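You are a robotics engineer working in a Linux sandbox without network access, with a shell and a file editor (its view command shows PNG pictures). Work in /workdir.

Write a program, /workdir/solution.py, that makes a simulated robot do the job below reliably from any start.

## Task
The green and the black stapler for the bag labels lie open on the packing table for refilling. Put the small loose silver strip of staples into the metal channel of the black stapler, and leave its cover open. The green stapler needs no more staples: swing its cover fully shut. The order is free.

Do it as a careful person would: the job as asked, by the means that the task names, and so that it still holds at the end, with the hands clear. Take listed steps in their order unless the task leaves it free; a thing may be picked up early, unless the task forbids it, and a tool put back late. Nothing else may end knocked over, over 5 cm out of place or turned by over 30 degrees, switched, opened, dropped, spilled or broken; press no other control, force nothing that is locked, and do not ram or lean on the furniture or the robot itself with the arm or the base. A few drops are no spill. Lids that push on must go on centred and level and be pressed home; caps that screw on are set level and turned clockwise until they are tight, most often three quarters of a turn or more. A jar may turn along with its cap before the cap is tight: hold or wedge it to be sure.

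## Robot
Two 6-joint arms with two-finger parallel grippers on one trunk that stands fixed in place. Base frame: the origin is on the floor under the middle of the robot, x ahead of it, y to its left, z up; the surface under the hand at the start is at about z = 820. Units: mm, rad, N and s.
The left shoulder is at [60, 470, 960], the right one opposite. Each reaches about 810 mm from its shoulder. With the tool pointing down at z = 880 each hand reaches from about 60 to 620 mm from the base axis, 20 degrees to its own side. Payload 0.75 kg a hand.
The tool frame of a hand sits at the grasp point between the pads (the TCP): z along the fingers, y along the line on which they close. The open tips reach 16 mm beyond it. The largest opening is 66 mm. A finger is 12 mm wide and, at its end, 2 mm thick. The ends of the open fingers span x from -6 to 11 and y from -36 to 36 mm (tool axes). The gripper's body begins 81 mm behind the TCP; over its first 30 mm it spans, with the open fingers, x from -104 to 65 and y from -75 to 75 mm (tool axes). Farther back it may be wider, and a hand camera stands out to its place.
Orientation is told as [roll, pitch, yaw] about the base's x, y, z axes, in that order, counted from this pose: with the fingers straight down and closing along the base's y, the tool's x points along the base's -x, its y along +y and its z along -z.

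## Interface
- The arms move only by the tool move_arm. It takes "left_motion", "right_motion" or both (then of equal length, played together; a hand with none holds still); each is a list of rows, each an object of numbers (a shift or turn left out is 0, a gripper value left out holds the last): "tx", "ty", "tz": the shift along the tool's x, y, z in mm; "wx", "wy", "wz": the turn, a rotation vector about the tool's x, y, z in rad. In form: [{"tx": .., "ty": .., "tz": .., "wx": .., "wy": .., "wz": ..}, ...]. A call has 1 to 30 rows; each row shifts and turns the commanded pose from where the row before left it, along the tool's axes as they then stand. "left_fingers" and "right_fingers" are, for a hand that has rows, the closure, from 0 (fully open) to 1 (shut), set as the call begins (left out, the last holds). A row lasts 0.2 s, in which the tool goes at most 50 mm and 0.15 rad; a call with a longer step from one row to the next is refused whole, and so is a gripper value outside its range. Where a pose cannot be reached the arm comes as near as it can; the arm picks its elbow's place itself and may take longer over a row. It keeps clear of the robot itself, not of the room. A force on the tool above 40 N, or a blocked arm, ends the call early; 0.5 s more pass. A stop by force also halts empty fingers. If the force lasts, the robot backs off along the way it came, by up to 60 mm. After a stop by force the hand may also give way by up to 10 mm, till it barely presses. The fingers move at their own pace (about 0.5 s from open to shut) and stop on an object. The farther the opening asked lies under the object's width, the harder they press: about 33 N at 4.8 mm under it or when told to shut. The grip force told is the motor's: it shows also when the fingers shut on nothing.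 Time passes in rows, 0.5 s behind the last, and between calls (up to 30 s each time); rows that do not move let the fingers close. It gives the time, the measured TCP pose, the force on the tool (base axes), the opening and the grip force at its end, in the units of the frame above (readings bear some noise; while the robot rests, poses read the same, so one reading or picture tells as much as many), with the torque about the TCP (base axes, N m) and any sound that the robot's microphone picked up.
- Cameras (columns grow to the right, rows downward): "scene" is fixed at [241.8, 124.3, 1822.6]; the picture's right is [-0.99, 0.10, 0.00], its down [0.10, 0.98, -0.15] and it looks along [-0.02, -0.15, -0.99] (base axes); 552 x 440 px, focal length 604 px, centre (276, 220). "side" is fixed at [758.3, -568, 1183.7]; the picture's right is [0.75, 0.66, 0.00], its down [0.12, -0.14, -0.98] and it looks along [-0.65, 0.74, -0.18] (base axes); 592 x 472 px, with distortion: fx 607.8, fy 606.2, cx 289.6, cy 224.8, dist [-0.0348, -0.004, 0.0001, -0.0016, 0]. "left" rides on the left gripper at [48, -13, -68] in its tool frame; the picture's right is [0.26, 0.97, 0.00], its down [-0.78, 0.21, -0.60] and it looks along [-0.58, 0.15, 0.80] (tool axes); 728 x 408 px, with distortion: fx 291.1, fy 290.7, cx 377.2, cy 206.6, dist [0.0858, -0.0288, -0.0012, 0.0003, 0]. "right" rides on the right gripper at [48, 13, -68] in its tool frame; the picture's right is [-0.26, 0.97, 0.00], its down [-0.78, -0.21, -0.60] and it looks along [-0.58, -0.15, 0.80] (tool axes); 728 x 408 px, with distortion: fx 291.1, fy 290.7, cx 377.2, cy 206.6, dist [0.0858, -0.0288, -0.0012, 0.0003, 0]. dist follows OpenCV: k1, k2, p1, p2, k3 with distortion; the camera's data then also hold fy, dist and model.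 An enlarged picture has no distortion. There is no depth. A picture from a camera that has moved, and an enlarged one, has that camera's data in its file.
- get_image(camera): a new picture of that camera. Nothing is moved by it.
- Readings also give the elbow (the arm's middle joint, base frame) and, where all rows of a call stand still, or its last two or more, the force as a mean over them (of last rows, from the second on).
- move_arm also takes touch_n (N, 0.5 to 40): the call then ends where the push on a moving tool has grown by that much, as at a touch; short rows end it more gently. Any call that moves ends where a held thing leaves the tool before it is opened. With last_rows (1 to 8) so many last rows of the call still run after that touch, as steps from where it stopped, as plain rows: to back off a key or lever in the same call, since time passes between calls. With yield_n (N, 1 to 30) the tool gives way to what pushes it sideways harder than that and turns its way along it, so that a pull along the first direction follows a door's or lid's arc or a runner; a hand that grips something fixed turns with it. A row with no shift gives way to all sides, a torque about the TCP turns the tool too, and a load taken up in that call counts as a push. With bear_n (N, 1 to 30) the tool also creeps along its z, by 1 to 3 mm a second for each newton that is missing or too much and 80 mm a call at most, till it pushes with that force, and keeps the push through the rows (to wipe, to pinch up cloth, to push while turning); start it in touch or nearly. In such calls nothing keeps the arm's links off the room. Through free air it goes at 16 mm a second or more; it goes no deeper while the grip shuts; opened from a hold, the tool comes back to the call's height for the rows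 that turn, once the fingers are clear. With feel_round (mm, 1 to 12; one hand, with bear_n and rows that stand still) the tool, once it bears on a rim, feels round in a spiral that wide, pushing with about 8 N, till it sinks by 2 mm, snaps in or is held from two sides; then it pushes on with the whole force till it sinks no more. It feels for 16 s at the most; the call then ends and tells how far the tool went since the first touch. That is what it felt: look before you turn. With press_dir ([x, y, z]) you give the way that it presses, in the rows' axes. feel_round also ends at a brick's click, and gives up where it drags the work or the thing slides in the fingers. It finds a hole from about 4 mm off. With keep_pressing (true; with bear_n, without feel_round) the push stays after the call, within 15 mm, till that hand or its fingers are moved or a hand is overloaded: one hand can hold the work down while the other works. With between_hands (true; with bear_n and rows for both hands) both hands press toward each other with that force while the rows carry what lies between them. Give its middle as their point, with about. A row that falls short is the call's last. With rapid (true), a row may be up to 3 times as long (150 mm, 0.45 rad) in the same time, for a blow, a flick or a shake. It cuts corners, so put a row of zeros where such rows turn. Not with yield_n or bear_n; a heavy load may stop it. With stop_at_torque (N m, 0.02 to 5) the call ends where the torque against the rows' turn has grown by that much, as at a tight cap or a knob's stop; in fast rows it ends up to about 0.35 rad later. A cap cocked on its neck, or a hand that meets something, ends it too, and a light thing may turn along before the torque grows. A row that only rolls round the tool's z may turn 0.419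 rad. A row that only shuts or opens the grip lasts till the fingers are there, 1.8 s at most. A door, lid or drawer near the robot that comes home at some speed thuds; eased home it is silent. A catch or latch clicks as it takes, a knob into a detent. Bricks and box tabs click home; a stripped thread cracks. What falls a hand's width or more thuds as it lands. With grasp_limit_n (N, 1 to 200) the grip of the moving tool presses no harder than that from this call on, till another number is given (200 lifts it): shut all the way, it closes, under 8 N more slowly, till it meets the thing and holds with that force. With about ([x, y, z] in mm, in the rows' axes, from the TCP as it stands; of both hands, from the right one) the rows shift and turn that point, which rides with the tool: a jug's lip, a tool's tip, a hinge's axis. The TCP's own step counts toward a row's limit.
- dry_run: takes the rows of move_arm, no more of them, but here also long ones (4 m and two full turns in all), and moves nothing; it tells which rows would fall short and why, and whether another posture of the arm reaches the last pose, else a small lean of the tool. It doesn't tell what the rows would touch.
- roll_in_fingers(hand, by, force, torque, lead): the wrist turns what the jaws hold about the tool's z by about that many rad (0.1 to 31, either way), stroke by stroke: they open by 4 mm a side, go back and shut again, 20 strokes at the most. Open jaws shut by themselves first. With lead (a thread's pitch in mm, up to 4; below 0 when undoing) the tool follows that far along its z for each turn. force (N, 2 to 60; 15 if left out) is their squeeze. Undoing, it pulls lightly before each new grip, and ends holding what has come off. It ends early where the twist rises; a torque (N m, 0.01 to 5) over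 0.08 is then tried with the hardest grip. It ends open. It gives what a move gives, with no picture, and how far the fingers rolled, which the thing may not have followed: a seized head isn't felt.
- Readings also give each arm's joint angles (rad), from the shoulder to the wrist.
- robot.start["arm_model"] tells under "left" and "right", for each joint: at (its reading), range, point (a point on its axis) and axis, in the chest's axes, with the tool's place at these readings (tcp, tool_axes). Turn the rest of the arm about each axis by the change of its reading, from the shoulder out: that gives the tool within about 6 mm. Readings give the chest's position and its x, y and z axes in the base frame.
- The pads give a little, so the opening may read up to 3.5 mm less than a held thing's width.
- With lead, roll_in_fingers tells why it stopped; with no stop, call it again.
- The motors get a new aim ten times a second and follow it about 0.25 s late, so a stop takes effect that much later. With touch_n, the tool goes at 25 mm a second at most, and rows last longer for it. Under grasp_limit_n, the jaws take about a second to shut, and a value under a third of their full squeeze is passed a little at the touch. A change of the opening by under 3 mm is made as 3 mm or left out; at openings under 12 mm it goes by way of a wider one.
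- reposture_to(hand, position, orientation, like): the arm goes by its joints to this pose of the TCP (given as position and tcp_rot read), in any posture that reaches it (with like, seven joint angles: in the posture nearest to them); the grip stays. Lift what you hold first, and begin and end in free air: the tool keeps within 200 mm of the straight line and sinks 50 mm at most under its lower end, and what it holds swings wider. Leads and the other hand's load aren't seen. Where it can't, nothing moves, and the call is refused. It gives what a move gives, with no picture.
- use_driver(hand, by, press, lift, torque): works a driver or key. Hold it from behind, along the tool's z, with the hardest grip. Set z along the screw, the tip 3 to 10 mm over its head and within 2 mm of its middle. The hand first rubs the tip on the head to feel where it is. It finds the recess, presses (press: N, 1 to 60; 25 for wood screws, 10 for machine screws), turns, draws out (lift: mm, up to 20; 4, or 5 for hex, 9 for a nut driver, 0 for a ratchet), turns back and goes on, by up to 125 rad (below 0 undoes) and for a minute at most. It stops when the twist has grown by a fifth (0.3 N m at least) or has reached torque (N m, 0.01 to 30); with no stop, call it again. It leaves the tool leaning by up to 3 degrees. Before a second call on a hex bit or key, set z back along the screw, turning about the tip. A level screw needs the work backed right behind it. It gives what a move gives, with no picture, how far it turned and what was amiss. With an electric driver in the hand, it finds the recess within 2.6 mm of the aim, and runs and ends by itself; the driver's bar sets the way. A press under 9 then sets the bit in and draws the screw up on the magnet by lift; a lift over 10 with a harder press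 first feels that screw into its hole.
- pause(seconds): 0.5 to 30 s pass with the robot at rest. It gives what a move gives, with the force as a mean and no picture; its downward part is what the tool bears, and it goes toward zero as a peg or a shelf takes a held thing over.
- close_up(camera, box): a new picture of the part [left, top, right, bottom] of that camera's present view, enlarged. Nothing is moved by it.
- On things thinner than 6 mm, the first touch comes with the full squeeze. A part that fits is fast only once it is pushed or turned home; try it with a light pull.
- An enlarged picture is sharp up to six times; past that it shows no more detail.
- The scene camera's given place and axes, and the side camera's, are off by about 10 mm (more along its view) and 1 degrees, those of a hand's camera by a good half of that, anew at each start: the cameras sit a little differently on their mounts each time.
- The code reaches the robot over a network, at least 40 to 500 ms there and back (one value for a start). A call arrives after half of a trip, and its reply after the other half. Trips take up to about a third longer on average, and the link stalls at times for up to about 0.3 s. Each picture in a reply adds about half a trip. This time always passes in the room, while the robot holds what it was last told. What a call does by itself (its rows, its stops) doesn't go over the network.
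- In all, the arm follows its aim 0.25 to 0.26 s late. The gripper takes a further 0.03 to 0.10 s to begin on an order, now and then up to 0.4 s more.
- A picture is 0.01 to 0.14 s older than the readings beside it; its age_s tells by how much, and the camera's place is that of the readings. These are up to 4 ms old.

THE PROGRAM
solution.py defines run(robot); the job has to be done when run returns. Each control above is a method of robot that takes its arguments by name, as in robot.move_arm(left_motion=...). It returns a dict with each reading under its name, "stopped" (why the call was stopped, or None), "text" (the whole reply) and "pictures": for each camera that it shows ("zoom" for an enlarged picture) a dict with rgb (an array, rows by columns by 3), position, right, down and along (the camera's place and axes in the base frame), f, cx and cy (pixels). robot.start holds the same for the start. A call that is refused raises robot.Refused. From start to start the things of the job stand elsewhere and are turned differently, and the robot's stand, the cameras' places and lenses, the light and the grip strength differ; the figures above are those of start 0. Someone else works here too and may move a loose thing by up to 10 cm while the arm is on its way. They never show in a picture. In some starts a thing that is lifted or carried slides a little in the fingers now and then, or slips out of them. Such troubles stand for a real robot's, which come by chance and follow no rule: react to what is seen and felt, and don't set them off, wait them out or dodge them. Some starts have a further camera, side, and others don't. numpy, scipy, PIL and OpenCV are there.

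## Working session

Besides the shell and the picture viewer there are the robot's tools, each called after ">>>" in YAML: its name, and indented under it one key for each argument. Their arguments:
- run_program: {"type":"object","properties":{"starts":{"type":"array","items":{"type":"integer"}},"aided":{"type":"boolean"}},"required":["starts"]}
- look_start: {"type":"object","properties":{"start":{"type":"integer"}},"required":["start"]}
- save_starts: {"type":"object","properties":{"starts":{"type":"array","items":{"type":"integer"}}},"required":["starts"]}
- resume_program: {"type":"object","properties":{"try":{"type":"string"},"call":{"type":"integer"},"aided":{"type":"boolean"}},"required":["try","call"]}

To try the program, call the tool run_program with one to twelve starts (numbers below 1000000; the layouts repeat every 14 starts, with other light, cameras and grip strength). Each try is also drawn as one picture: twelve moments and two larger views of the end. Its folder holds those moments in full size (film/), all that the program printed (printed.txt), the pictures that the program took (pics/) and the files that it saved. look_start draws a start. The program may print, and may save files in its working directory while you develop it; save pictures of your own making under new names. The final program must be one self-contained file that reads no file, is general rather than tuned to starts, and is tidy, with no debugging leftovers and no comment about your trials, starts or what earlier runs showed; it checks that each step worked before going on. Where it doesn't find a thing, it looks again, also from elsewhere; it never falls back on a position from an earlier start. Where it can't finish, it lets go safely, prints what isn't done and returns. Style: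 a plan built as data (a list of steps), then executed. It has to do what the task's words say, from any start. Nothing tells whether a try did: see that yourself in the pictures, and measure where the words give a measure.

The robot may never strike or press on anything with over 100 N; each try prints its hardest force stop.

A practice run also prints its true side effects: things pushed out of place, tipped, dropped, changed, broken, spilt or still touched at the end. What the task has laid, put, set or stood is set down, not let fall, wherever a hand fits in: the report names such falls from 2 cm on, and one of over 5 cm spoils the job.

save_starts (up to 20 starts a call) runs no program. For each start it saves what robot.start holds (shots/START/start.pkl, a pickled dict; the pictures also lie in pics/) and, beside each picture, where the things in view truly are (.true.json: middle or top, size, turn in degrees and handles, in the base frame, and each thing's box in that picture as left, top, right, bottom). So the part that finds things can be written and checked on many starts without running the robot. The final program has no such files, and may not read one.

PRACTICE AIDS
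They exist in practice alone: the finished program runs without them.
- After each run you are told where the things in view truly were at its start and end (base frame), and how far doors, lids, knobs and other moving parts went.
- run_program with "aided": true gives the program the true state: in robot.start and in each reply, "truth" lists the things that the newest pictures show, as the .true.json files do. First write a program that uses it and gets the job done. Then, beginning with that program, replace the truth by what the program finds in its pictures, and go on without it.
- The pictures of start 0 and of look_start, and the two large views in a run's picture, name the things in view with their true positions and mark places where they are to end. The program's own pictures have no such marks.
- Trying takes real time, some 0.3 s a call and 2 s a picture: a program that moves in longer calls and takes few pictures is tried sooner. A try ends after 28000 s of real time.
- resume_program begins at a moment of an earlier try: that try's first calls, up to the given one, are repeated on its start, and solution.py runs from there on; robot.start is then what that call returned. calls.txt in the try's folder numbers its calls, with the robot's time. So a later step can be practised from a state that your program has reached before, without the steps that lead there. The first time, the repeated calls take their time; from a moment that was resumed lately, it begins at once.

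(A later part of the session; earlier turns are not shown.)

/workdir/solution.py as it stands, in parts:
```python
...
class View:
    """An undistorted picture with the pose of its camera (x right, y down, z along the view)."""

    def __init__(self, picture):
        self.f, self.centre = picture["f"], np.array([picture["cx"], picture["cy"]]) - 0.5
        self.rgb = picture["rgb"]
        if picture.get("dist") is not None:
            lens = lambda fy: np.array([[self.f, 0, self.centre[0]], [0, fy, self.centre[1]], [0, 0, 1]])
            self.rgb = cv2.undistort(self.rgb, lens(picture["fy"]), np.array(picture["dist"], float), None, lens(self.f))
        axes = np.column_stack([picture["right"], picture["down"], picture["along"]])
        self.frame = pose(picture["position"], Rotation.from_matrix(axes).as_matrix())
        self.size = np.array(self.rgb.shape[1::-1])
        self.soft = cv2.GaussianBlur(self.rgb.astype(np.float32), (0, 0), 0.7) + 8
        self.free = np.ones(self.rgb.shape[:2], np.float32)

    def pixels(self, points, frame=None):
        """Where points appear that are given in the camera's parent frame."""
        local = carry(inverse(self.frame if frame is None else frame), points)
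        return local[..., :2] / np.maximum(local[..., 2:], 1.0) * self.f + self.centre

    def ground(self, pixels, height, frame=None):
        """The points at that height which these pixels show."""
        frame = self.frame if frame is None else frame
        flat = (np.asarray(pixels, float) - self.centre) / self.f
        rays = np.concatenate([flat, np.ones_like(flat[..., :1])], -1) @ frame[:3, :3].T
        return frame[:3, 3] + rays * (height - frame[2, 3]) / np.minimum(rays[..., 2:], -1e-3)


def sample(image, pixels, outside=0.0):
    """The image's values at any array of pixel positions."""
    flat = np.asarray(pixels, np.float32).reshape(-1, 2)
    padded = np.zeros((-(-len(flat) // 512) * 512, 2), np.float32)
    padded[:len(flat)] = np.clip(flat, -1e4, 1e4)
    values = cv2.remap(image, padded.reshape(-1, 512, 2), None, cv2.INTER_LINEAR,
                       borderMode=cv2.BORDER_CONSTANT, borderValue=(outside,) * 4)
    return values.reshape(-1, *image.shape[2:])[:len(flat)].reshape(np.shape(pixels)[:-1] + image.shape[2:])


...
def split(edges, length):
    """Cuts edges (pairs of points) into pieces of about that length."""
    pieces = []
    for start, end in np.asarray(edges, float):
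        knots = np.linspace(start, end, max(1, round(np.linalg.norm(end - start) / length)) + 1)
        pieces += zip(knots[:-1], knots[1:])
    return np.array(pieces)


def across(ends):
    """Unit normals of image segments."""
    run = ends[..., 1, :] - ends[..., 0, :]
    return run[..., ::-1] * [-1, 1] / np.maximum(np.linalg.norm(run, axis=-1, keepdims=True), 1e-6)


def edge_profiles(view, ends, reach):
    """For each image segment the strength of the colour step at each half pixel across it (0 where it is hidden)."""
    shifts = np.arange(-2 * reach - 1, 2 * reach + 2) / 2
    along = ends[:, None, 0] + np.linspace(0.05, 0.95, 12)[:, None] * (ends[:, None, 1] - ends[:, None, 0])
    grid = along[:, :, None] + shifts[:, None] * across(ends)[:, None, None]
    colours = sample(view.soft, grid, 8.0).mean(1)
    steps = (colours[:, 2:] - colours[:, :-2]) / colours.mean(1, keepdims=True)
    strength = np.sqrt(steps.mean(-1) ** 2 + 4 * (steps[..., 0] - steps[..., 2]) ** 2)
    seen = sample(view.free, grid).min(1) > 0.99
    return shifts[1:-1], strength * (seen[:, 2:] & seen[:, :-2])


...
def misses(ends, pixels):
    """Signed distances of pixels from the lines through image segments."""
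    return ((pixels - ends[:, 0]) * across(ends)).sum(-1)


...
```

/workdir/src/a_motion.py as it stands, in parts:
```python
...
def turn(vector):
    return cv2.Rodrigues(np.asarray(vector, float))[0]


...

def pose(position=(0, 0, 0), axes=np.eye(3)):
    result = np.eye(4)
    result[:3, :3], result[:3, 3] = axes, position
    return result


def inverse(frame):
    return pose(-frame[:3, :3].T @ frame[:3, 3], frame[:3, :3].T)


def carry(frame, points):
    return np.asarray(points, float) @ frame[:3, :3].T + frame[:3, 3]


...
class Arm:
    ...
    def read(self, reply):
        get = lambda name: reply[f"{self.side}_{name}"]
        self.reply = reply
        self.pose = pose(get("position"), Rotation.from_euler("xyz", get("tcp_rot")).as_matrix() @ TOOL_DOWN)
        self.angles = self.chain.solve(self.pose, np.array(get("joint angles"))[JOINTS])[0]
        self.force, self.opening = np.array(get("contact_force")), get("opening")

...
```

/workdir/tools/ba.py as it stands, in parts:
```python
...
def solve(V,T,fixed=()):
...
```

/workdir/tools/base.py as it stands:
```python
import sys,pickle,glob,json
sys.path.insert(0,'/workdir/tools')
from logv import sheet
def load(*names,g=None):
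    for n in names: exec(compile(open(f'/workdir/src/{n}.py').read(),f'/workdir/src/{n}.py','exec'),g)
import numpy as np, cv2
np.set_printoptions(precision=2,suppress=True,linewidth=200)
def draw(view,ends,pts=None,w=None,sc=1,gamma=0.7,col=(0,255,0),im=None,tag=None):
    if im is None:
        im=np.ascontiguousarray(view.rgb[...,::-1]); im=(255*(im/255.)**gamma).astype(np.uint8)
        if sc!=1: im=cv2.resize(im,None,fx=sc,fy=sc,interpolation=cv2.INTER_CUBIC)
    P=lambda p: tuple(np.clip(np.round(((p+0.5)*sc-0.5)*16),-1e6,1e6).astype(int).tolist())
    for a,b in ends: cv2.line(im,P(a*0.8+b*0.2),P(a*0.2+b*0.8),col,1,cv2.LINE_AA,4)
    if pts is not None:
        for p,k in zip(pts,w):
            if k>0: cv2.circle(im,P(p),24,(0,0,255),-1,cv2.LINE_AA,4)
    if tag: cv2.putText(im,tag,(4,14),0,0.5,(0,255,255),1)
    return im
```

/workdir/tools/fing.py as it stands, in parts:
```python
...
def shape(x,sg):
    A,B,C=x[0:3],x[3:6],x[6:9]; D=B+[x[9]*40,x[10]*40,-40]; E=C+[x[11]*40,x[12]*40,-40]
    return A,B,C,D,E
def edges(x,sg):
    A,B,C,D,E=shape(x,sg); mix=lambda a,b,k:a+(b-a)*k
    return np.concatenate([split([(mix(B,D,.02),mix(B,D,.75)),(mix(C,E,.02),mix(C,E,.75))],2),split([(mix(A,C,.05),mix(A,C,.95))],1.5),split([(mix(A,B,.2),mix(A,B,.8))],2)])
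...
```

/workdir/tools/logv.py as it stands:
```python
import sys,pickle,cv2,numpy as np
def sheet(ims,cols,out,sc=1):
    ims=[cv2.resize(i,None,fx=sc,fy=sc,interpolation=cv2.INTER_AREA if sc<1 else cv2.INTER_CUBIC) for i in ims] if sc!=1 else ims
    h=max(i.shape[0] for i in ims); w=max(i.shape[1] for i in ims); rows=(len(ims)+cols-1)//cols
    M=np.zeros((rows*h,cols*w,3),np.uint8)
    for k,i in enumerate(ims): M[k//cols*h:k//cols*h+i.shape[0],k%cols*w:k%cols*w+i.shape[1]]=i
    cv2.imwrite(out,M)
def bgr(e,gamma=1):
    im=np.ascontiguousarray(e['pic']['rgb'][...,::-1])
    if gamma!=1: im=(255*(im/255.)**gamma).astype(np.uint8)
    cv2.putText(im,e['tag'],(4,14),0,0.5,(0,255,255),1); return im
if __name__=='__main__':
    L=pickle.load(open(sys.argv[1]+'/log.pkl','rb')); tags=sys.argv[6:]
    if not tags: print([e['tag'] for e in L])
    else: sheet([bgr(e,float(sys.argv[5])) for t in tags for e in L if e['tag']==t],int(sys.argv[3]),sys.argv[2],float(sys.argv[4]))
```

View /workdir/view/m.png

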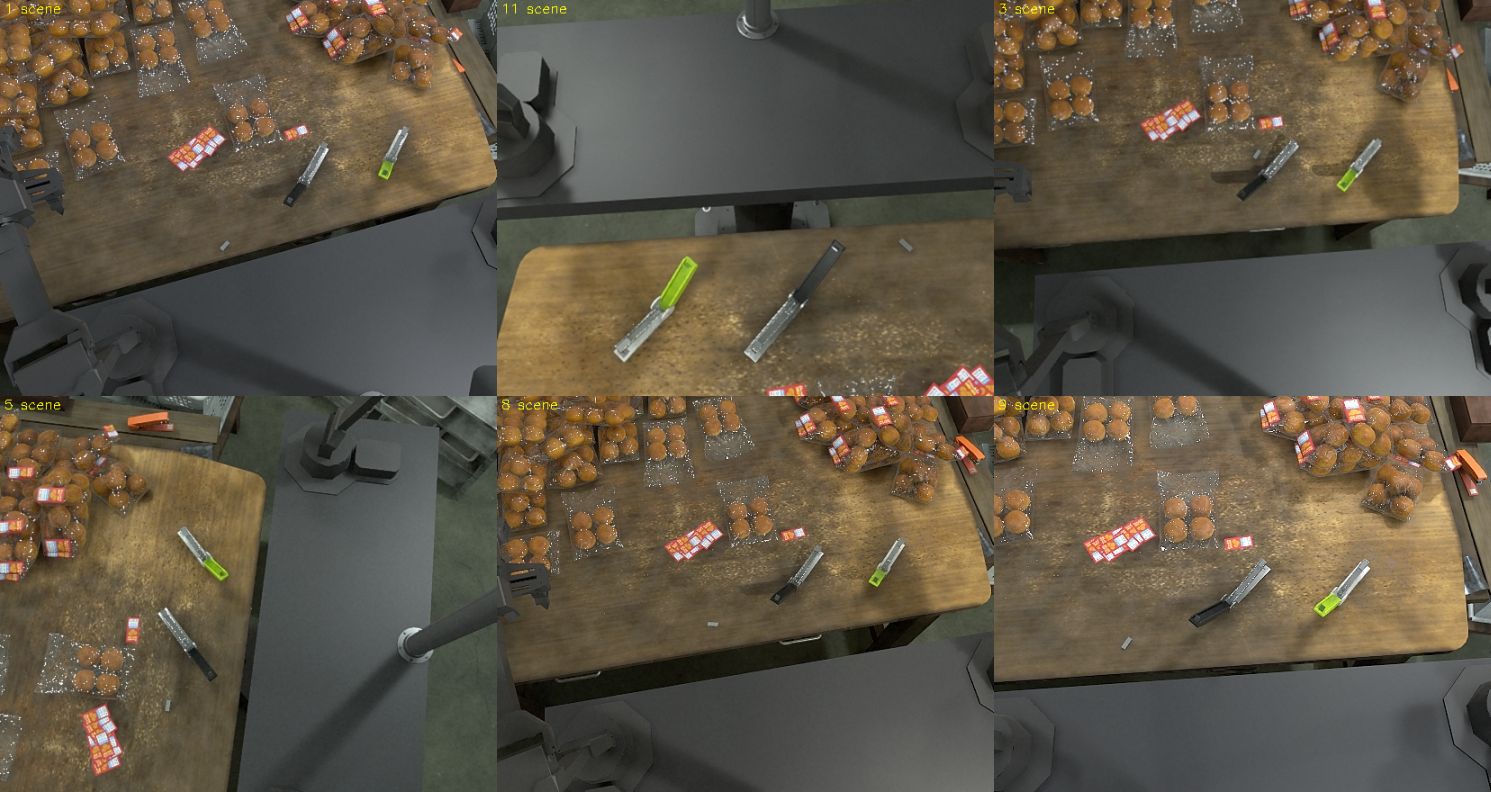

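View /workdir/view/m2.png

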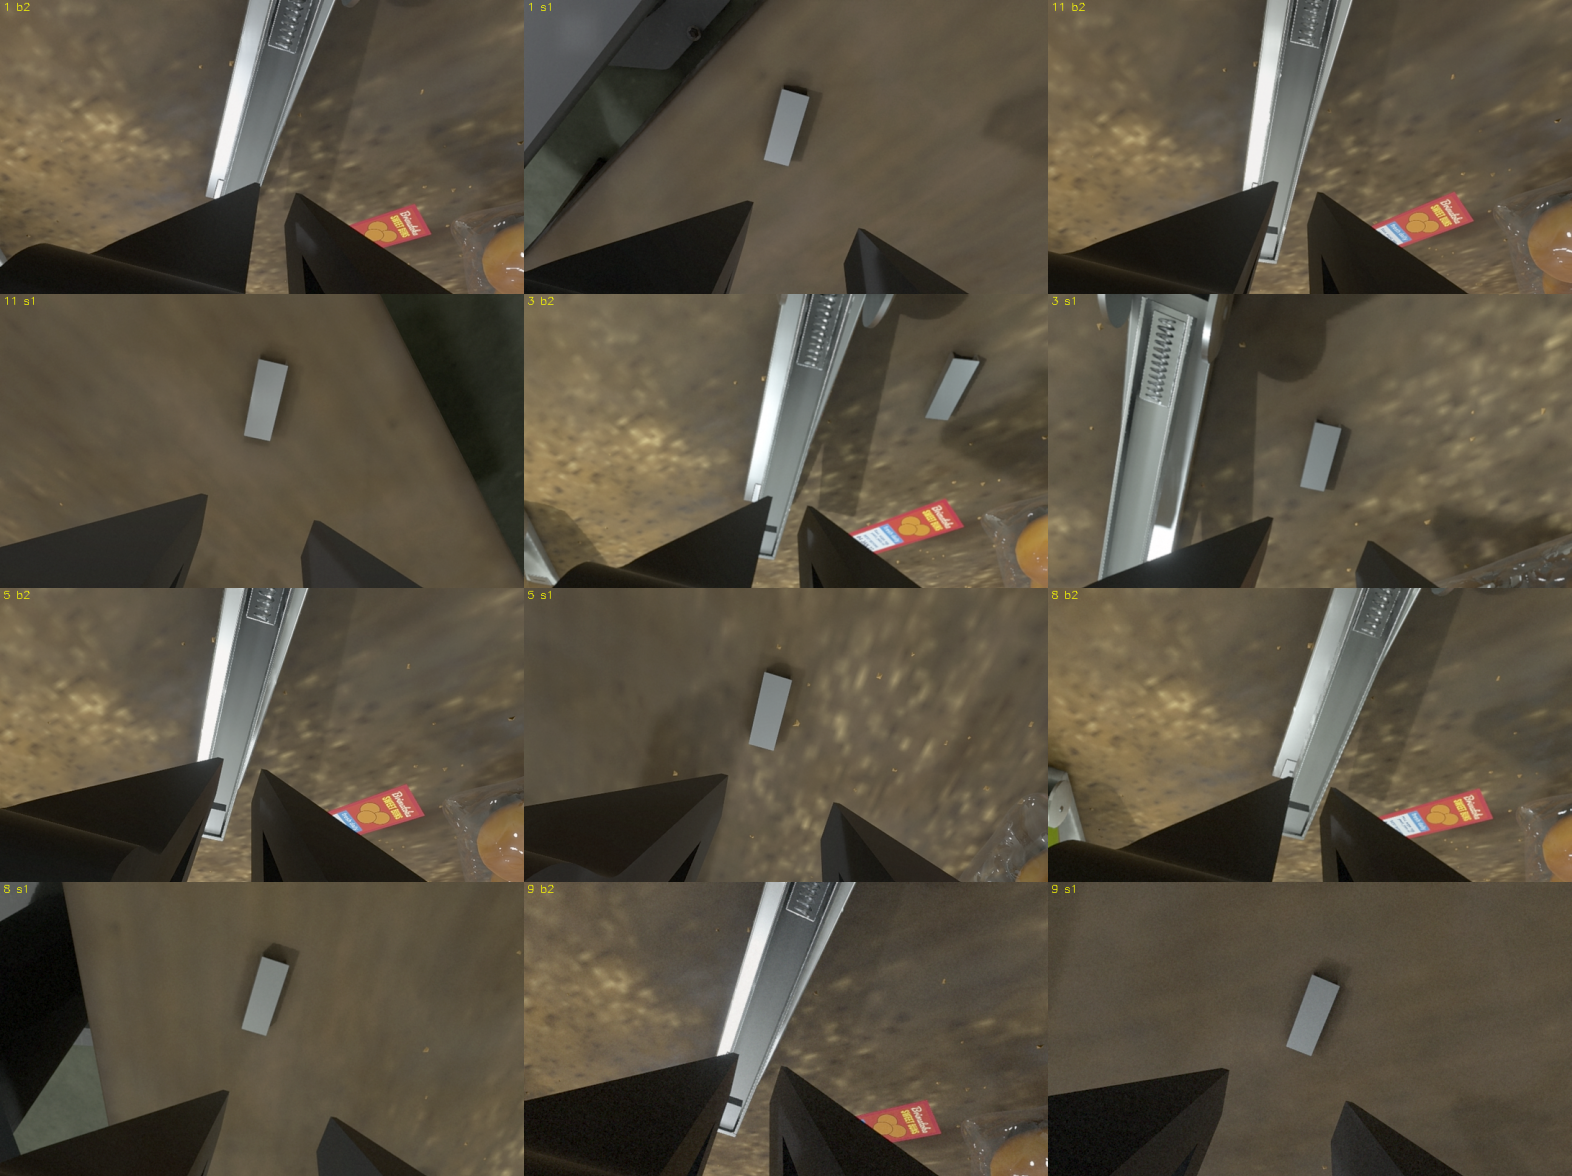

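```bash
cd /workdir; mkdir -p old; cp src/b_view.py old/b_view_ties.py
cat > src/b_view.py <<'E'


TABLE = 820.0
GREY, GREEN = np.array([2.0, 0.0, -2.0]), np.array([2.0, -3.0, 1.0])
RANDOM = np.random.default_rng(0)


class View:
    """An undistorted picture with the pose of its camera (x right, y down, z along the view)."""

    def __init__(self, picture):
        self.f, self.centre = picture["f"], np.array([picture["cx"], picture["cy"]]) - 0.5
        self.rgb, self.free = picture["rgb"], np.ones(picture["rgb"].shape[:2], np.float32)
        if picture.get("dist") is not None:
            lens = lambda fy: np.array([[self.f, 0, self.centre[0]], [0, fy, self.centre[1]], [0, 0, 1]])
            self.rgb, self.free = (cv2.undistort(image, lens(picture["fy"]), np.array(picture["dist"], float), None, lens(self.f))
                                   for image in (self.rgb, self.free))
        axes = np.column_stack([picture["right"], picture["down"], picture["along"]])
        self.frame = pose(picture["position"], Rotation.from_matrix(axes).as_matrix())
        self.size = np.array(self.rgb.shape[1::-1])
        self.soft = cv2.GaussianBlur(self.rgb.astype(np.float32), (0, 0), 0.7) + 8

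    def pixels(self, points, frame=None):
        """Where points appear, with the camera at its own pose or at the given one."""
        local = carry(inverse(self.frame if frame is None else frame), points)
        return local[..., :2] / np.maximum(local[..., 2:], 1.0) * self.f + self.centre

    def hide(self, points, frame, margin):
        """Marks what a convex body with these corners covers as not to be used."""
        hull = cv2.convexHull(np.clip(self.pixels(points, frame), -2e4, 2e4).astype(np.int32))
        cv2.fillConvexPoly(self.free, hull, 0)
        cv2.polylines(self.free, [hull], True, 0, 2 * int(margin) + 1)


def sample(image, pixels, outside=0.0):
    """The image's values at any array of pixel positions."""
    flat = np.asarray(pixels, np.float32).reshape(-1, 2)
    padded = np.zeros((-(-len(flat) // 1024) * 1024, 2), np.float32)
    padded[:len(flat)] = np.clip(flat, -1e4, 1e4)
    values = cv2.remap(image, padded.reshape(-1, 1024, 2), None, cv2.INTER_LINEAR,
                       borderMode=cv2.BORDER_CONSTANT, borderValue=(outside,) * 4)
    return values.reshape(-1, *image.shape[2:])[:len(flat)].reshape(np.shape(pixels)[:-1] + image.shape[2:])


def block(xs, ys, zs):
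    """All points that have one of the given values in each coordinate."""
    return np.stack(np.meshgrid(xs, ys, zs, indexing="ij"), -1).reshape(-1, 3).astype(float)


def split(edges, length):
    """Cuts edges (pairs of points) into pieces of about that length."""
    pieces = []
    for start, end in np.asarray(edges, float):
        knots = np.linspace(start + (end - start) * 0.04, end - (end - start) * 0.04,
                            max(1, round(np.linalg.norm(end - start) / length)) + 1)
        pieces += zip(knots[:-1], knots[1:])
    return np.array(pieces).reshape(-1, 2, 3)


def outline(view, corners, frame):
    """The edges of a convex body that form its outline, each with the outside on the side of its normal."""
    order = cv2.convexHull(view.pixels(corners, frame).astype(np.float32), clockwise=True, returnPoints=False).ravel()
    return np.stack([corners[order], corners[np.roll(order, -1)]], 1)


def across(ends):
    """Unit normals of image segments."""
    run = ends[..., 1, :] - ends[..., 0, :]
    return run[..., ::-1] * [-1, 1] / np.maximum(np.linalg.norm(run, axis=-1, keepdims=True), 1e-6)


def misses(ends, pixels):
    """Signed distances of pixels from the lines through image segments."""
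    return ((pixels - ends[:, 0]) * across(ends)).sum(-1)


def edge_profiles(view, ends, tints, reach):
    """For each image segment the strength of the step at each half pixel across it (NaN where it is hidden).

    A segment's tint weighs the colour step that is expected along its normal; with a tint of zero any step counts."""
    shifts = np.arange(-2 * reach - 1, 2 * reach + 2) / 2
    along = ends[:, None, 0] + np.linspace(0.05, 0.95, 12)[:, None] * (ends[:, None, 1] - ends[:, None, 0])
    grid = along[:, :, None] + shifts[:, None] * across(ends)[:, None, None]
    colours = sample(view.soft, grid, 8.0).mean(1)
    steps = 2 * (colours[:, 2:] - colours[:, :-2]) / (colours[:, 2:] + colours[:, :-2])
    tinted = np.where(tints.any(1)[:, None], np.maximum(np.einsum("nsc,nc->ns", steps, tints), 0), steps @ GREY)
    strength = np.hypot(steps.mean(-1) * np.where(tints.any(1), 0.5, 1.0)[:, None], tinted)
    seen = sample(view.free, grid).min(1) > 0.99
    return shifts[1:-1], np.where(seen[:, 2:] & seen[:, :-2], strength, np.nan)


def find_edges(view, ends, tints, reach):
    """The clearest edge near each image segment: a pixel on it, its weight, and whether the segment is in sight."""
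    shifts, strength = edge_profiles(view, ends, tints, int(np.ceil(2 * reach)) + 1)
    peak = (strength[:, 1:-1] > strength[:, :-2]) & (strength[:, 1:-1] >= strength[:, 2:])
    merit = np.where(peak, np.sqrt(strength[:, 1:-1]) * np.exp(-0.5 * (shifts[1:-1] / reach) ** 2), 0)
    best, rows, found = merit.argmax(1) + 1, np.arange(len(ends)), peak.any(1)
    before, top, after = (np.where(found, strength[rows, best + k], 0) for k in (-1, 0, 1))
    shift = shifts[best] + 0.25 * (before - after) / np.minimum(before - 2 * top + after, -1e-9)
    weight = np.clip((top - 0.02) / 0.05, 0, 1)
    return ends.mean(1) + shift[:, None] * across(ends), weight, ~np.isnan(strength[:, len(shifts) // 2])


class Belief:
    """A Gaussian estimate of some parameters."""

    def __init__(self, mean, cov):
        self.mean = np.array(mean, float)
        self.cov = np.diag(np.square(cov)).astype(float) if np.ndim(cov) == 1 else cov
        self.root = np.linalg.cholesky(self.cov)

    def loosened(self, spread):
        return Belief(self.mean, self.cov + np.diag(np.square(spread)))

    def measured(self, residuals, guess=None):
        """The estimate after a measurement whose residuals are in standard deviations."""
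        start = np.zeros(len(self.mean)) if guess is None else np.linalg.solve(self.root, guess - self.mean)
        fit = least_squares(lambda z: np.r_[z, residuals(self.mean + self.root @ z)], start, method="lm", max_nfev=400)
        return Belief(self.mean + self.root @ fit.x, self.root @ np.linalg.inv(fit.jac.T @ fit.jac) @ self.root.T)


def search_edges(view, belief, place, tints, guess, spread):
    """The parameters within spread standard deviations of the guess that put most of the segments on edges."""
    ends = place(guess)
    slopes = np.array([misses(ends, place(guess + 0.02 * column).mean(1)) / 0.02 for column in belief.root.T])
    width = np.linalg.norm(slopes, axis=0) * spread
    reach = int(np.clip(3 * width.max(), 4, 120))
    strength = edge_profiles(view, ends, tints, reach)[1]
    merit = np.where(np.isnan(strength), 0.15, np.minimum(strength / 0.12, 1.5) ** 0.8)
    offset, rows = np.linalg.solve(belief.root, guess - belief.mean), np.arange(len(ends))
    cloud = RANDOM.normal(0, spread, (12000, len(guess)))
    metric = slopes @ slopes.T / len(ends)
    for blur in np.geomspace(max(np.median(width) / 4, 1.0), 0.6, 7):
        smooth = ndimage.gaussian_filter1d(ndimage.maximum_filter1d(merit, 2 * int(blur) + 1, axis=1), 1.5 * blur, axis=1)
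        index = np.clip(np.rint(2 * (cloud @ slopes + reach)).astype(int), 0, 4 * reach)
        score = smooth[rows, index].sum(1) * 60 / len(ends) - 0.25 * ((cloud + offset) ** 2).sum(1)
        best = cloud[np.argsort(-score)[:150]]
        jitter = np.linalg.cholesky(np.linalg.inv(metric * len(guess) / blur ** 2 + np.eye(len(guess)) / (0.4 * spread) ** 2))
        cloud = np.vstack([best, np.repeat(best, 30, 0) + RANDOM.normal(size=(4500, len(guess))) @ jitter.T])
    return guess + belief.root @ best[0]


def match_edges(view, belief, place, tints, noise):
    """Fits the image segments place(parameters) to the picture, each good to noise pixels.

    Gives the new estimate and, for each segment, how well it lies on an edge (0 to 1; NaN where it is hidden)."""
    guess = belief.mean
    for spread in (1.0, 0.3):
        guess = search_edges(view, belief, place, tints, guess, spread)
    for reach in (2.0, 1.2):
        pixels, weight, _ = find_edges(view, place(guess), tints, reach * max(noise, 1.0))

        def residuals(x):
            miss = misses(place(x), pixels) / noise
            return 0.6 * weight * miss / (1 + miss ** 2) ** 0.25

        result = belief.measured(residuals, guess)
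        guess = result.mean
    pixels, weight, seen = find_edges(view, place(guess), tints, max(noise, 1.0))
    return result, np.where(seen, weight * (np.abs(misses(place(guess), pixels)) < 1 + noise), np.nan)
E
cat > tools/fing2.py <<'E'
from base import *
import time
load('a_motion','b_view',g=globals())
NOM=dict(left=pose([48,-13,-84],np.column_stack([[.26,.97,0],[-.78,.21,-.6],[-.58,.15,.8]])),right=None)
sets=[]
for r in sorted(glob.glob('/workdir/runs/009*')):
    L={e['tag']:e for e in pickle.load(open(r+'/log.pkl','rb'))}
    for h in 'lr':
        vs=[]
        for t in (f'c{h}66',f'c{h}10'):
            v=View(L[t]['pic']); v.frame=inverse(L[t]['tool']@pose([0,0,16]))@v.frame; v.op=L[t]['opening']; v.tag=r[-3:]+t; vs.append(v)
        vs[1].frame=vs[0].frame; sets.append(vs)
P0=np.array([5,1.5, .194,.10, .194,.448, -.367,.10])
def corners(P,sg,op,h=24):
    w,t=P[:2]; tip=np.array([[w,0,0],[w,t,0],[-w,0,0]]); up=tip+h*np.c_[P[2:].reshape(3,2),-np.ones(3)]
    return (np.vstack([tip,up])+[0,op/2,0])*[1,sg,1]
def cam(v,x): return pose(v.frame[:3,3]+x[:3],turn(x[3:6])@v.frame[:3,:3])
def idx(v,x):
    o=[]
    for sg in(-1,1):
        c=corners(P0,sg,v.op); order=cv2.convexHull(v.pixels(c,cam(v,x)).astype(np.float32),clockwise=True,returnPoints=False).ravel()
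        for i,j in zip(order,np.roll(order,-1)):
            if min(i,j)<3:
                n=max(1,round(np.linalg.norm(c[i]-c[j])/3)); k=np.linspace(.05,.95,n+1)
                o+=[(sg,i,j,a,b) for a,b in zip(k[:-1],k[1:])]
    return np.array(o)
def place(v,I,x,P):
    c=np.where(I[:,0,None,None]<0,corners(P,-1,v.op),corners(P,1,v.op)); r=np.arange(len(I))
    a,b=c[r,I[:,1].astype(int)],c[r,I[:,2].astype(int)]
    return v.pixels(a[:,None]+(b-a)[:,None]*I[:,3:,None],cam(v,x))
Xs=[];ims=[]
for vs in sets:
    b=Belief(np.zeros(6),np.array([4,4,4,.008,.008,.008])); t0=time.time(); ss=[]
    for v in vs:
        v.I=idx(v,b.mean); T=np.tile(GREY,(len(v.I),1))
        b,s=match_edges(v,b,lambda x:place(v,v.I,x,P0),T,0.7); ss.append(np.nanmean(s))
    print(v.tag,v.op,b.mean[:3],np.degrees(b.mean[3:]),np.array(ss),round(time.time()-t0,1)); Xs.append(b.mean)
x=np.r_[P0,np.ravel(Xs)]
for reach in (2,1.2,1):
    for k,vs in enumerate(sets):
        for v in vs:
            xx=x[8+6*k:14+6*k]; v.I=idx(v,xx); v.obs=find_edges(v,place(v,v.I,xx,x[:8]),np.tile(GREY,(len(v.I),1)),reach)
    f=lambda x:np.concatenate([misses(place(v,v.I,x[8+6*k:14+6*k],x[:8]),v.obs[0])*v.obs[1]/0.5 for k,vs in enumerate(sets) for v in vs]+[(x[8:].reshape(-1,6)/[4,4,4,.008,.008,.008]).ravel(),(x[:8]-P0)])
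    r=least_squares(f,x,loss='soft_l1',x_scale='jac'); x=r.x; print(np.round(x[:8],3).tolist(),np.sqrt(np.mean(r.fun**2))/2)
X_=x[8:].reshape(-1,6); print(X_[:,:3].mean(0),X_[:,:3].std(0),np.degrees(X_[:,3:].mean(0)),np.degrees(X_[:,3:].std(0)))
for k,vs in enumerate(sets[:3]):
    for v in vs: ims.append(draw(v,place(v,v.I,X_[k],x[:8]),*v.obs[:2]))
sheet(ims,2,'/workdir/view/m.png')
E
cd tools; python3 fing2.py
```

```text
rt1cl10 9.5 [-2.09 -3.71 -2.84] [-0.07  0.02  0.31] [1.   0.97] 0.2
rt1cr10 10.4 [-7.73 -5.43  9.7 ] [ 0.03 -0.03  0.1 ] [1. 1.] 0.2
t11cl10 10.1 [-1.54  1.93 -1.94] [-0.03 -0.21  0.65] [1. 1.] 0.2
t11cr10 10.1 [ 2.43  9.84 -7.76] [-0.19  0.17 -0.43] [0.93 1.  ] 0.2
rt3cl10 10.1 [ 6.06 -2.83 -9.09] [0.03 0.06 0.34] [1.   0.93] 0.1
rt3cr10 9.5 [-9.14  3.34  3.31] [-0.44  0.21  0.57] [1. 1.] 0.2
rt5cl10 9.8 [-3.82  5.58 -3.79] [ 0.15  0.31 -0.02] [1. 1.] 0.2
rt5cr10 10.5 [-2.28 -2.12  3.1 ] [-0.37  0.05  0.27] [1. 1.] 0.1
rt8cl10 9.9 [ 0.01 -2.24 -3.6 ] [-0.03 -0.16  0.24] [0.95 1.  ] 0.1
rt8cr10 9.9 [-4.03 -4.85 -6.23] [-0.19  0.14  0.4 ] [0.98 1.  ] 0.1
rt9cl10 9.9 [-7.02  6.1   5.02] [ 0.02  0.27 -0.58] [1. 1.] 0.2
rt9cr10 9.9 [-4.87 -5.29  0.  ] [-0.06  0.54  0.04] [0.98 0.91] 0.1
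[4.91, 1.558, 0.179, 0.104, 0.192, 0.455, -0.358, 0.098] 0.4830049773454898
[4.911, 1.53, 0.178, 0.104, 0.192, 0.458, -0.356, 0.098] 0.4690451027489567
[4.918, 1.527, 0.182, 0.104, 0.192, 0.457, -0.356, 0.098] 0.46886930952868267
[-2.71  0.07 -1.26] [4.12 5.07 5.41] [-0.07  0.02  0.17] [0.2  0.27 0.36]
```

View /workdir/view/m.png

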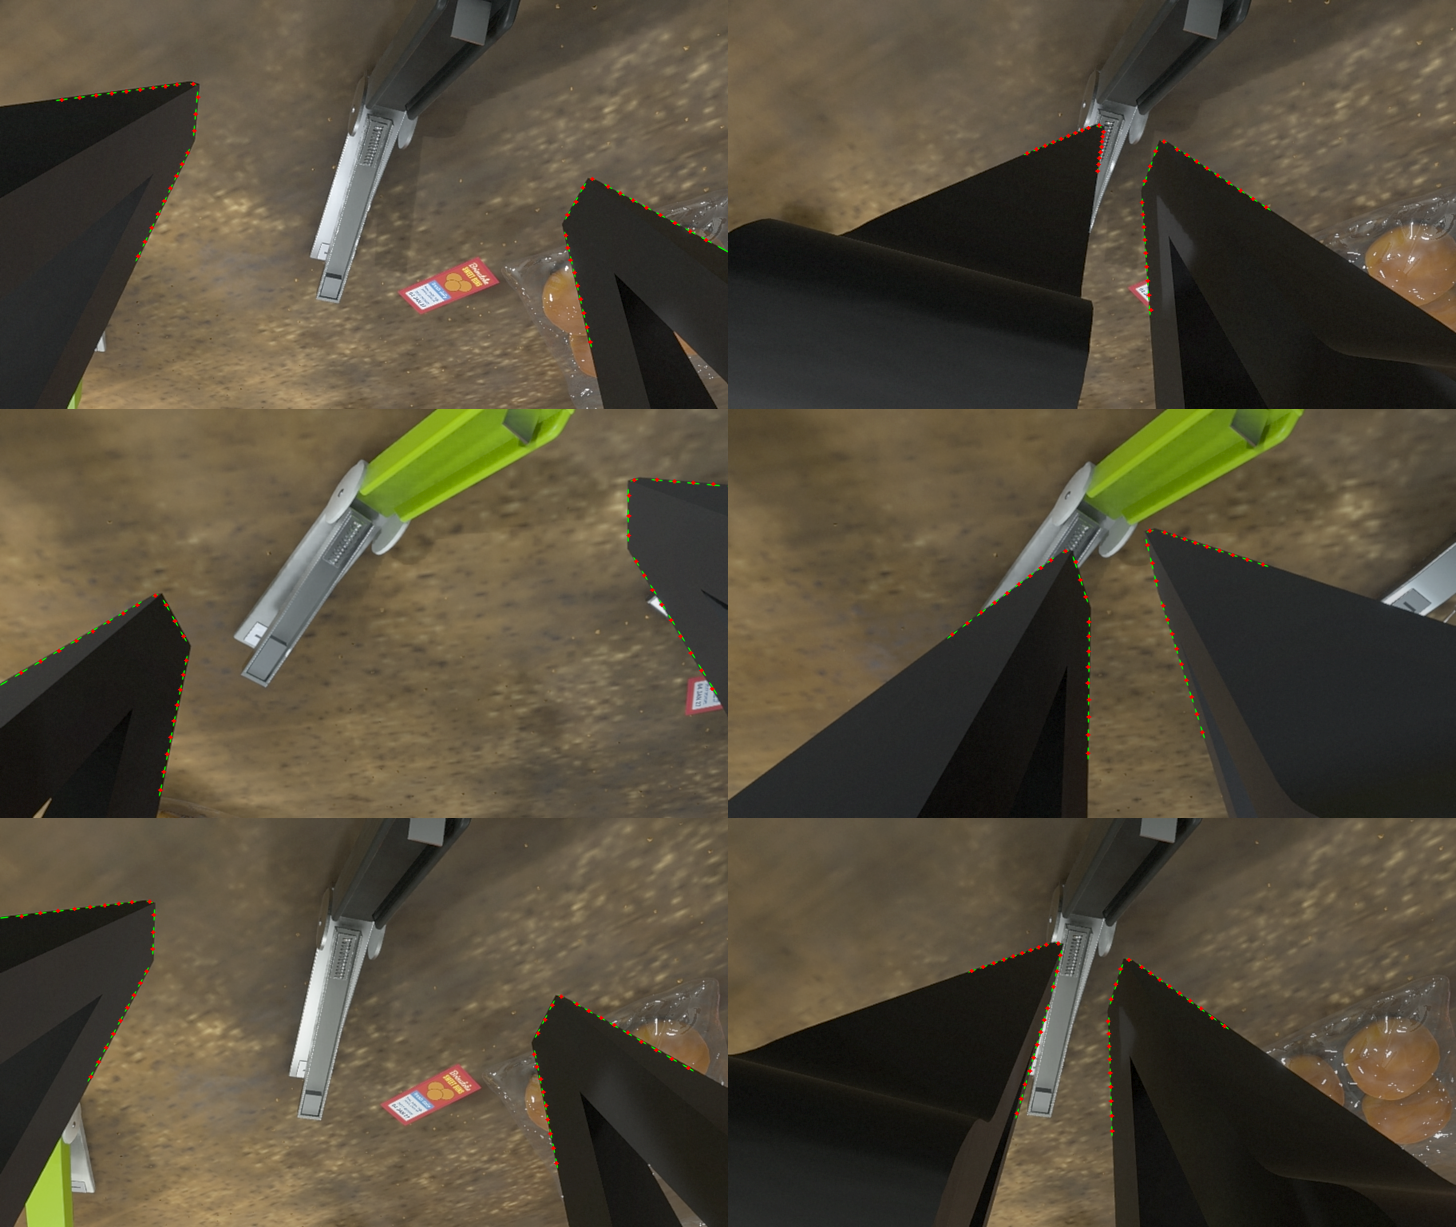

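```bash
cd /workdir/tools; sed -i "s/v.op=L\[t\]\['opening'\]/v.op=float(t[2:])/; s/np.array(\[4,4,4,.008,.008,.008\])/np.array([5.5,5.5,5.5,.008,.008,.008])/; s#/\[4,4,4,#/[5.5,5.5,5.5,#" fing2.py; python3 fing2.py | tail -4; cat >> fing2.py <<'E'
for k,vs in enumerate(sets):
    def f(y):
        vs[1].op=10+y[6]
        return np.concatenate([misses(place(v,v.I,y[:6],x[:8]),v.obs[0])*v.obs[1]/0.3 for v in vs]+[y[:6]/[5.5,5.5,5.5,.008,.008,.008]])
    r=least_squares(f,np.r_[X_[k],0],loss='soft_l1'); print(r.x[6].round(2),r.x[:3]-X_[k][:3],np.sqrt(np.mean(r.fun**2)).round(2)*.3,np.sqrt(np.diag(np.linalg.inv(r.jac.T@r.jac)))*[1,1,1,57,57,57,1])
E
python3 fing2.py | tail -12
```

```text
[4.922, 1.526, 0.202, 0.102, 0.193, 0.456, -0.358, 0.099] 0.618268598898796
[4.93, 1.525, 0.204, 0.102, 0.193, 0.458, -0.357, 0.099] 0.6102912624015362
[4.936, 1.523, 0.2, 0.102, 0.193, 0.458, -0.356, 0.1] 0.5982025177783215
[-2.7   0.08 -1.18] [4.15 4.99 5.37] [-0.08  0.01  0.19] [0.17 0.27 0.41]
-0.38 [-0.02  0.45 -0.21] 0.372 [0.09 0.11 0.08 0.06 0.07 0.03 0.05]
0.44 [0.27 0.1  0.26] 0.444 [0.09 0.08 0.07 0.05 0.08 0.04 0.03]
0.01 [ 0.01 -0.04  0.01] 0.399 [0.11 0.14 0.09 0.07 0.09 0.04 0.03]
0.06 [-0.    0.   -0.01] 0.44999999999999996 [0.15 0.13 0.12 0.06 0.11 0.05 0.04]
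0.19 [-0.01 -0.29  0.1 ] 0.552 [0.16 0.12 0.12 0.06 0.11 0.04 0.04]
-0.38 [-0.12 -0.47 -0.25] 0.483 [0.1  0.11 0.08 0.07 0.08 0.03 0.05]
-0.29 [-0.21  0.04 -0.1 ] 0.486 [0.11 0.12 0.07 0.06 0.08 0.04 0.04]
0.03 [0.   0.05 0.02] 0.549 [0.11 0.13 0.11 0.07 0.1  0.04 0.03]
0.03 [-0.02 -0.06 -0.01] 0.44999999999999996 [0.11 0.09 0.08 0.05 0.08 0.03 0.03]
0.04 [0.01 0.02 0.01] 0.435 [0.1  0.11 0.08 0.06 0.07 0.03 0.03]
-0.3 [-0.11  0.14 -0.11] 0.387 [0.08 0.09 0.06 0.05 0.07 0.03 0.02]
0.08 [0.02 0.06 0.03] 0.477 [0.12 0.11 0.08 0.06 0.09 0.04 0.03]
```

```bash
cd /workdir/tools; sed -i "s/v.op=float(t\[2:\])/v.op=L[t]['opening']/" fing2.py; head -n -5 fing2.py > f3.py; mv f3.py fing2.py; cat >> fing2.py <<'E'
for k,vs in enumerate(sets):
    o=[v.op for v in vs]
    def f(y):
        vs[1].op=o[1]+y[6]; vs[0].op=o[0]+y[7]
        return np.concatenate([misses(place(v,v.I,y[:6],x[:8]),v.obs[0])*v.obs[1]/0.3 for v in vs]+[y/[5.5,5.5,5.5,.008,.008,.008,.5,.5]])
    r=least_squares(f,np.r_[X_[k],0,0],loss='cauchy'); print(o,r.x[6:],r.x[:3]-X_[k][:3],np.median(abs(r.fun)).round(2)*.3)
    if k in(2,5): print(np.round(r.fun[:-8]*.3,1)); print(np.c_[np.vstack([v.I for v in vs])[:,1:3]].dot([10,1]).astype(int))
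E
python3 fing2.py | tail -26
```

```text
[4.908, 1.557, 0.177, 0.104, 0.192, 0.455, -0.358, 0.098] 0.4726558867771789
[4.909, 1.526, 0.176, 0.103, 0.192, 0.458, -0.356, 0.098] 0.4629774435241733
[4.916, 1.515, 0.18, 0.103, 0.192, 0.458, -0.356, 0.098] 0.46038949610966673
[-2.73  0.07 -1.27] [4.13 5.06 5.41] [-0.07  0.04  0.17] [0.2  0.27 0.36]
[66.0, 9.5] [0.07 0.76] [ 0.51 -0.13 -1.15] 0.168
[66.0, 10.4] [0.14 0.3 ] [ 0.21 -0.03 -0.42] 0.222
[66.1, 10.1] [-0.18 -0.93] [-0.68  0.21  1.31] 0.18
[ 0.3  0.1  0.  -0.   0.   0.   0.   0.   0.  -0.1 -0.2 -0.2  0.3 -0.1 -0.  -0.1  0.1  0.1  0.1 -1.  -1.  -0.   0.9  0.7 -0.9 -0.9 -1.   0.1  0.1 -0.  -0.1 -0.  -0.4 -0.5 -0.7  0.6  0.2  0.1 -0.1
 -0.3 -0.   0.  -0.1 -0.1 -0.3 -0.3 -0.6  0.4  0.3  0.2  0.1  0.2  0.2  0.4  0.2 -0.3 -0.   0.3  0.2  0.2  0.2  0.2  0.1  0.1  0.  -0.   0.5  0.1  0.1 -0.3 -0.3 -0.7 -0.6 -0.9 -0.9 -0.1 -0.4 -0.8
  0.5  0.4  0.1 -0.  -0.2 -0.5 -0.2  0.5  0.5  0.5]
[52 52 52 52 52 52 52 52 52 20 20 20  1 14 14 14 14 14 14 14 14 14 25 25 25 25 25 25 25 25 25 41 41 41 41 41 41 41 41 41 10  2  2  2 52 52 52 52 52 52 52 52 52 20 20 20  1 14 14 14 14 14 14 14 14 14
 25 25 25 25 25 25 25 25 25 41 41 41 41 41 41 41 41 41 10  2  2  2]
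[66.1, 10.1] [0.02 0.81] [ 0.49  0.14 -1.37] 0.21
[66.0, 10.1] [ 0.1  -0.08] [-0.23 -0.16  0.07] 0.20400000000000001
[66.0, 9.5] [-0.09 -0.77] [-0.58 -0.12  1.  ] 0.177
[ 0.  -0.1  0.1  0.1  0.  -1.2 -1.1 -1.2 -1.1 -0.1 -0.1 -0.   1.3  0.6  0.3  0.  -0.2 -0.1  0.1 -0.  -0.  -0.  -0.5  0.6  0.3  0.2 -0.2 -0.1 -0.2  0.   0.2  0.8  0.6  0.8  0.1  0.1  0.1  0.1 -0.
 -0.1  0.1  0.1  0.2 -0.2 -0.1  0.1  0.1 -0.2 -0.1  0.   0.   0.1  0.2  0.5 -0.6 -0.7  0.3 -0.4 -0.3 -0.3 -0.4 -0.3 -0.5 -0.1  0.4  0.5 -0.1 -0.4 -0.3 -0.4 -0.1 -0.   0.5  0.5 -0.1 -0.6 -0.4  0.1
  0.2  0.5  0.5 -0.1 -0.2  1.1]
[52 52 52 52 52 52 52 52 52 20 20 20  1 14 14 14 14 14 14 14 14 14  2  2  2 25 25 25 25 25 25 25 25 25 41 41 41 41 41 41 41 41 41 10 52 52 52 52 52 52 52 52 52 20 20 20  1 14 14 14 14 14 14 14 14 14
  3  3  3  3  3  3  3  3 41 41 41 41 41 41 41 41 41 10]
[66.1, 9.8] [-0.28 -0.42] [-0.43  0.12  0.54] 0.162
[66.1, 10.5] [0.02 0.05] [ 0.12 -0.    0.03] 0.22499999999999998
[66.0, 9.9] [0.13 0.02] [-0.2  -0.33 -0.11] 0.168
[66.0, 9.9] [0.05 0.08] [ 0.03  0.04 -0.07] 0.159
[66.0, 9.9] [-0.18  0.08] [-0.    0.1  -0.15] 0.144
[66.0, 9.9] [ 0.12 -0.67] [-0.3  -0.01  1.03] 0.22499999999999998
```

```bash
cd /workdir/tools; python3 - <<'E'
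p='/workdir/src/b_view.py'; s=open(p).read()
s=s.replace("steps = 2 * (colours[:, 2:] - colours[:, :-2]) / (colours[:, 2:] + colours[:, :-2])","steps = (colours[:, 2:] - colours[:, :-2]) / colours.mean(1, keepdims=True)")
open(p,'w').write(s)
E
sed -i '/if k in(2,5)/d' fing2.py; python3 fing2.py | tail -28
```

```text
rt1cl10 9.5 [-1.97 -3.94 -3.68] [-0.03  0.04  0.15] [1. 1.] 0.2
rt1cr10 10.4 [-7.56 -5.22  9.04] [ 0.18 -0.03  0.16] [1. 1.] 0.2
t11cl10 10.1 [-1.78  1.87 -2.97] [-0.04  0.13  0.69] [1. 1.] 0.2
t11cr10 10.1 [ 2.75 10.46 -8.76] [ 0.05  0.12 -0.3 ] [0.98 1.  ] 0.2
rt3cl10 10.1 [  5.7   -2.84 -10.6 ] [0.19 0.5  0.28] [1.   0.93] 0.2
rt3cr10 9.5 [-9.1   3.49  2.71] [-0.38  0.22  0.62] [1. 1.] 0.2
rt5cl10 9.8 [-3.74  5.98 -4.52] [ 0.47  0.32 -0.01] [1.   0.99] 0.2
rt5cr10 10.5 [-2.19 -2.03  2.38] [-0.37  0.06  0.28] [1. 1.] 0.2
rt8cl10 9.9 [-0.39 -2.54 -4.58] [-0.03  0.21  0.11] [1. 1.] 0.2
rt8cr10 9.9 [-3.88 -4.53 -7.16] [-0.04  0.23  0.48] [1. 1.] 0.2
rt9cl10 9.9 [-6.9   6.31  4.27] [ 0.22  0.27 -0.62] [1. 1.] 0.2
rt9cr10 9.9 [-4.84 -4.78 -0.54] [0.19 0.56 0.18] [1. 1.] 0.2
[5.042, 1.521, 0.214, 0.107, 0.198, 0.45, -0.34, 0.092] 0.4132685155499856
[5.041, 1.529, 0.215, 0.106, 0.199, 0.449, -0.337, 0.091] 0.4001862852248218
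[5.041, 1.534, 0.218, 0.107, 0.199, 0.449, -0.337, 0.091] 0.4045759929819741
[-2.47  0.15 -1.82] [3.98 5.12 5.55] [0.02 0.   0.15] [0.29 0.25 0.37]
[66.0, 9.5] [-0.07  0.01] [ 0.06  0.12 -0.05] 0.11399999999999999
[66.0, 10.4] [-0.03  0.15] [ 0.09 -0.11 -0.25] 0.132
[66.1, 10.1] [-0.12 -0.1 ] [-0.02  0.15  0.13] 0.12299999999999998
[66.1, 10.1] [-0.03 -0.14] [-0.2  -0.07  0.14] 0.141
[66.0, 10.1] [0.05 0.27] [ 0.21 -0.05 -0.44] 0.084
[66.0, 9.5] [0.03 0.3 ] [ 0.22  0.16 -0.27] 0.168
[66.1, 9.8] [-0.2  -0.11] [-0.09  0.23  0.11] 0.141
[66.1, 10.5] [-0.09  0.22] [ 0.11  0.04 -0.29] 0.216
[66.0, 9.9] [-0.01  0.1 ] [ 0.09  0.04 -0.16] 0.12299999999999998
[66.0, 9.9] [-0.08  0.02] [ 0.01  0.03 -0.02] 0.198
[66.0, 9.9] [-0.2   0.03] [-0.05  0.22 -0.13] 0.153
[66.0, 9.9] [0.05 0.18] [ 0.17  0.03 -0.24] 0.186
```

```bash
cd /workdir; python3 - <<'E'
import sys; sys.path.insert(0,'tools')
from logv import *
ims=[]
for r,t,box in (('1','b3',(230,0,500,300)),('5','b3',(230,0,500,300)),('9','b3',(230,0,500,300)),('8','b1',(230,0,500,300)),('3','b1',(230,0,500,300)),('11','b2',(230,0,500,300))):
    e=[e for e in pickle.load(open(f'runs/009_start{r}/log.pkl','rb')) if e['tag']==t][0]
    ims.append(bgr(e,0.8)[box[1]:box[3],box[0]:box[2]])
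sheet(ims,3,'view/m.png',2)
E
```

```text
(no output)
```

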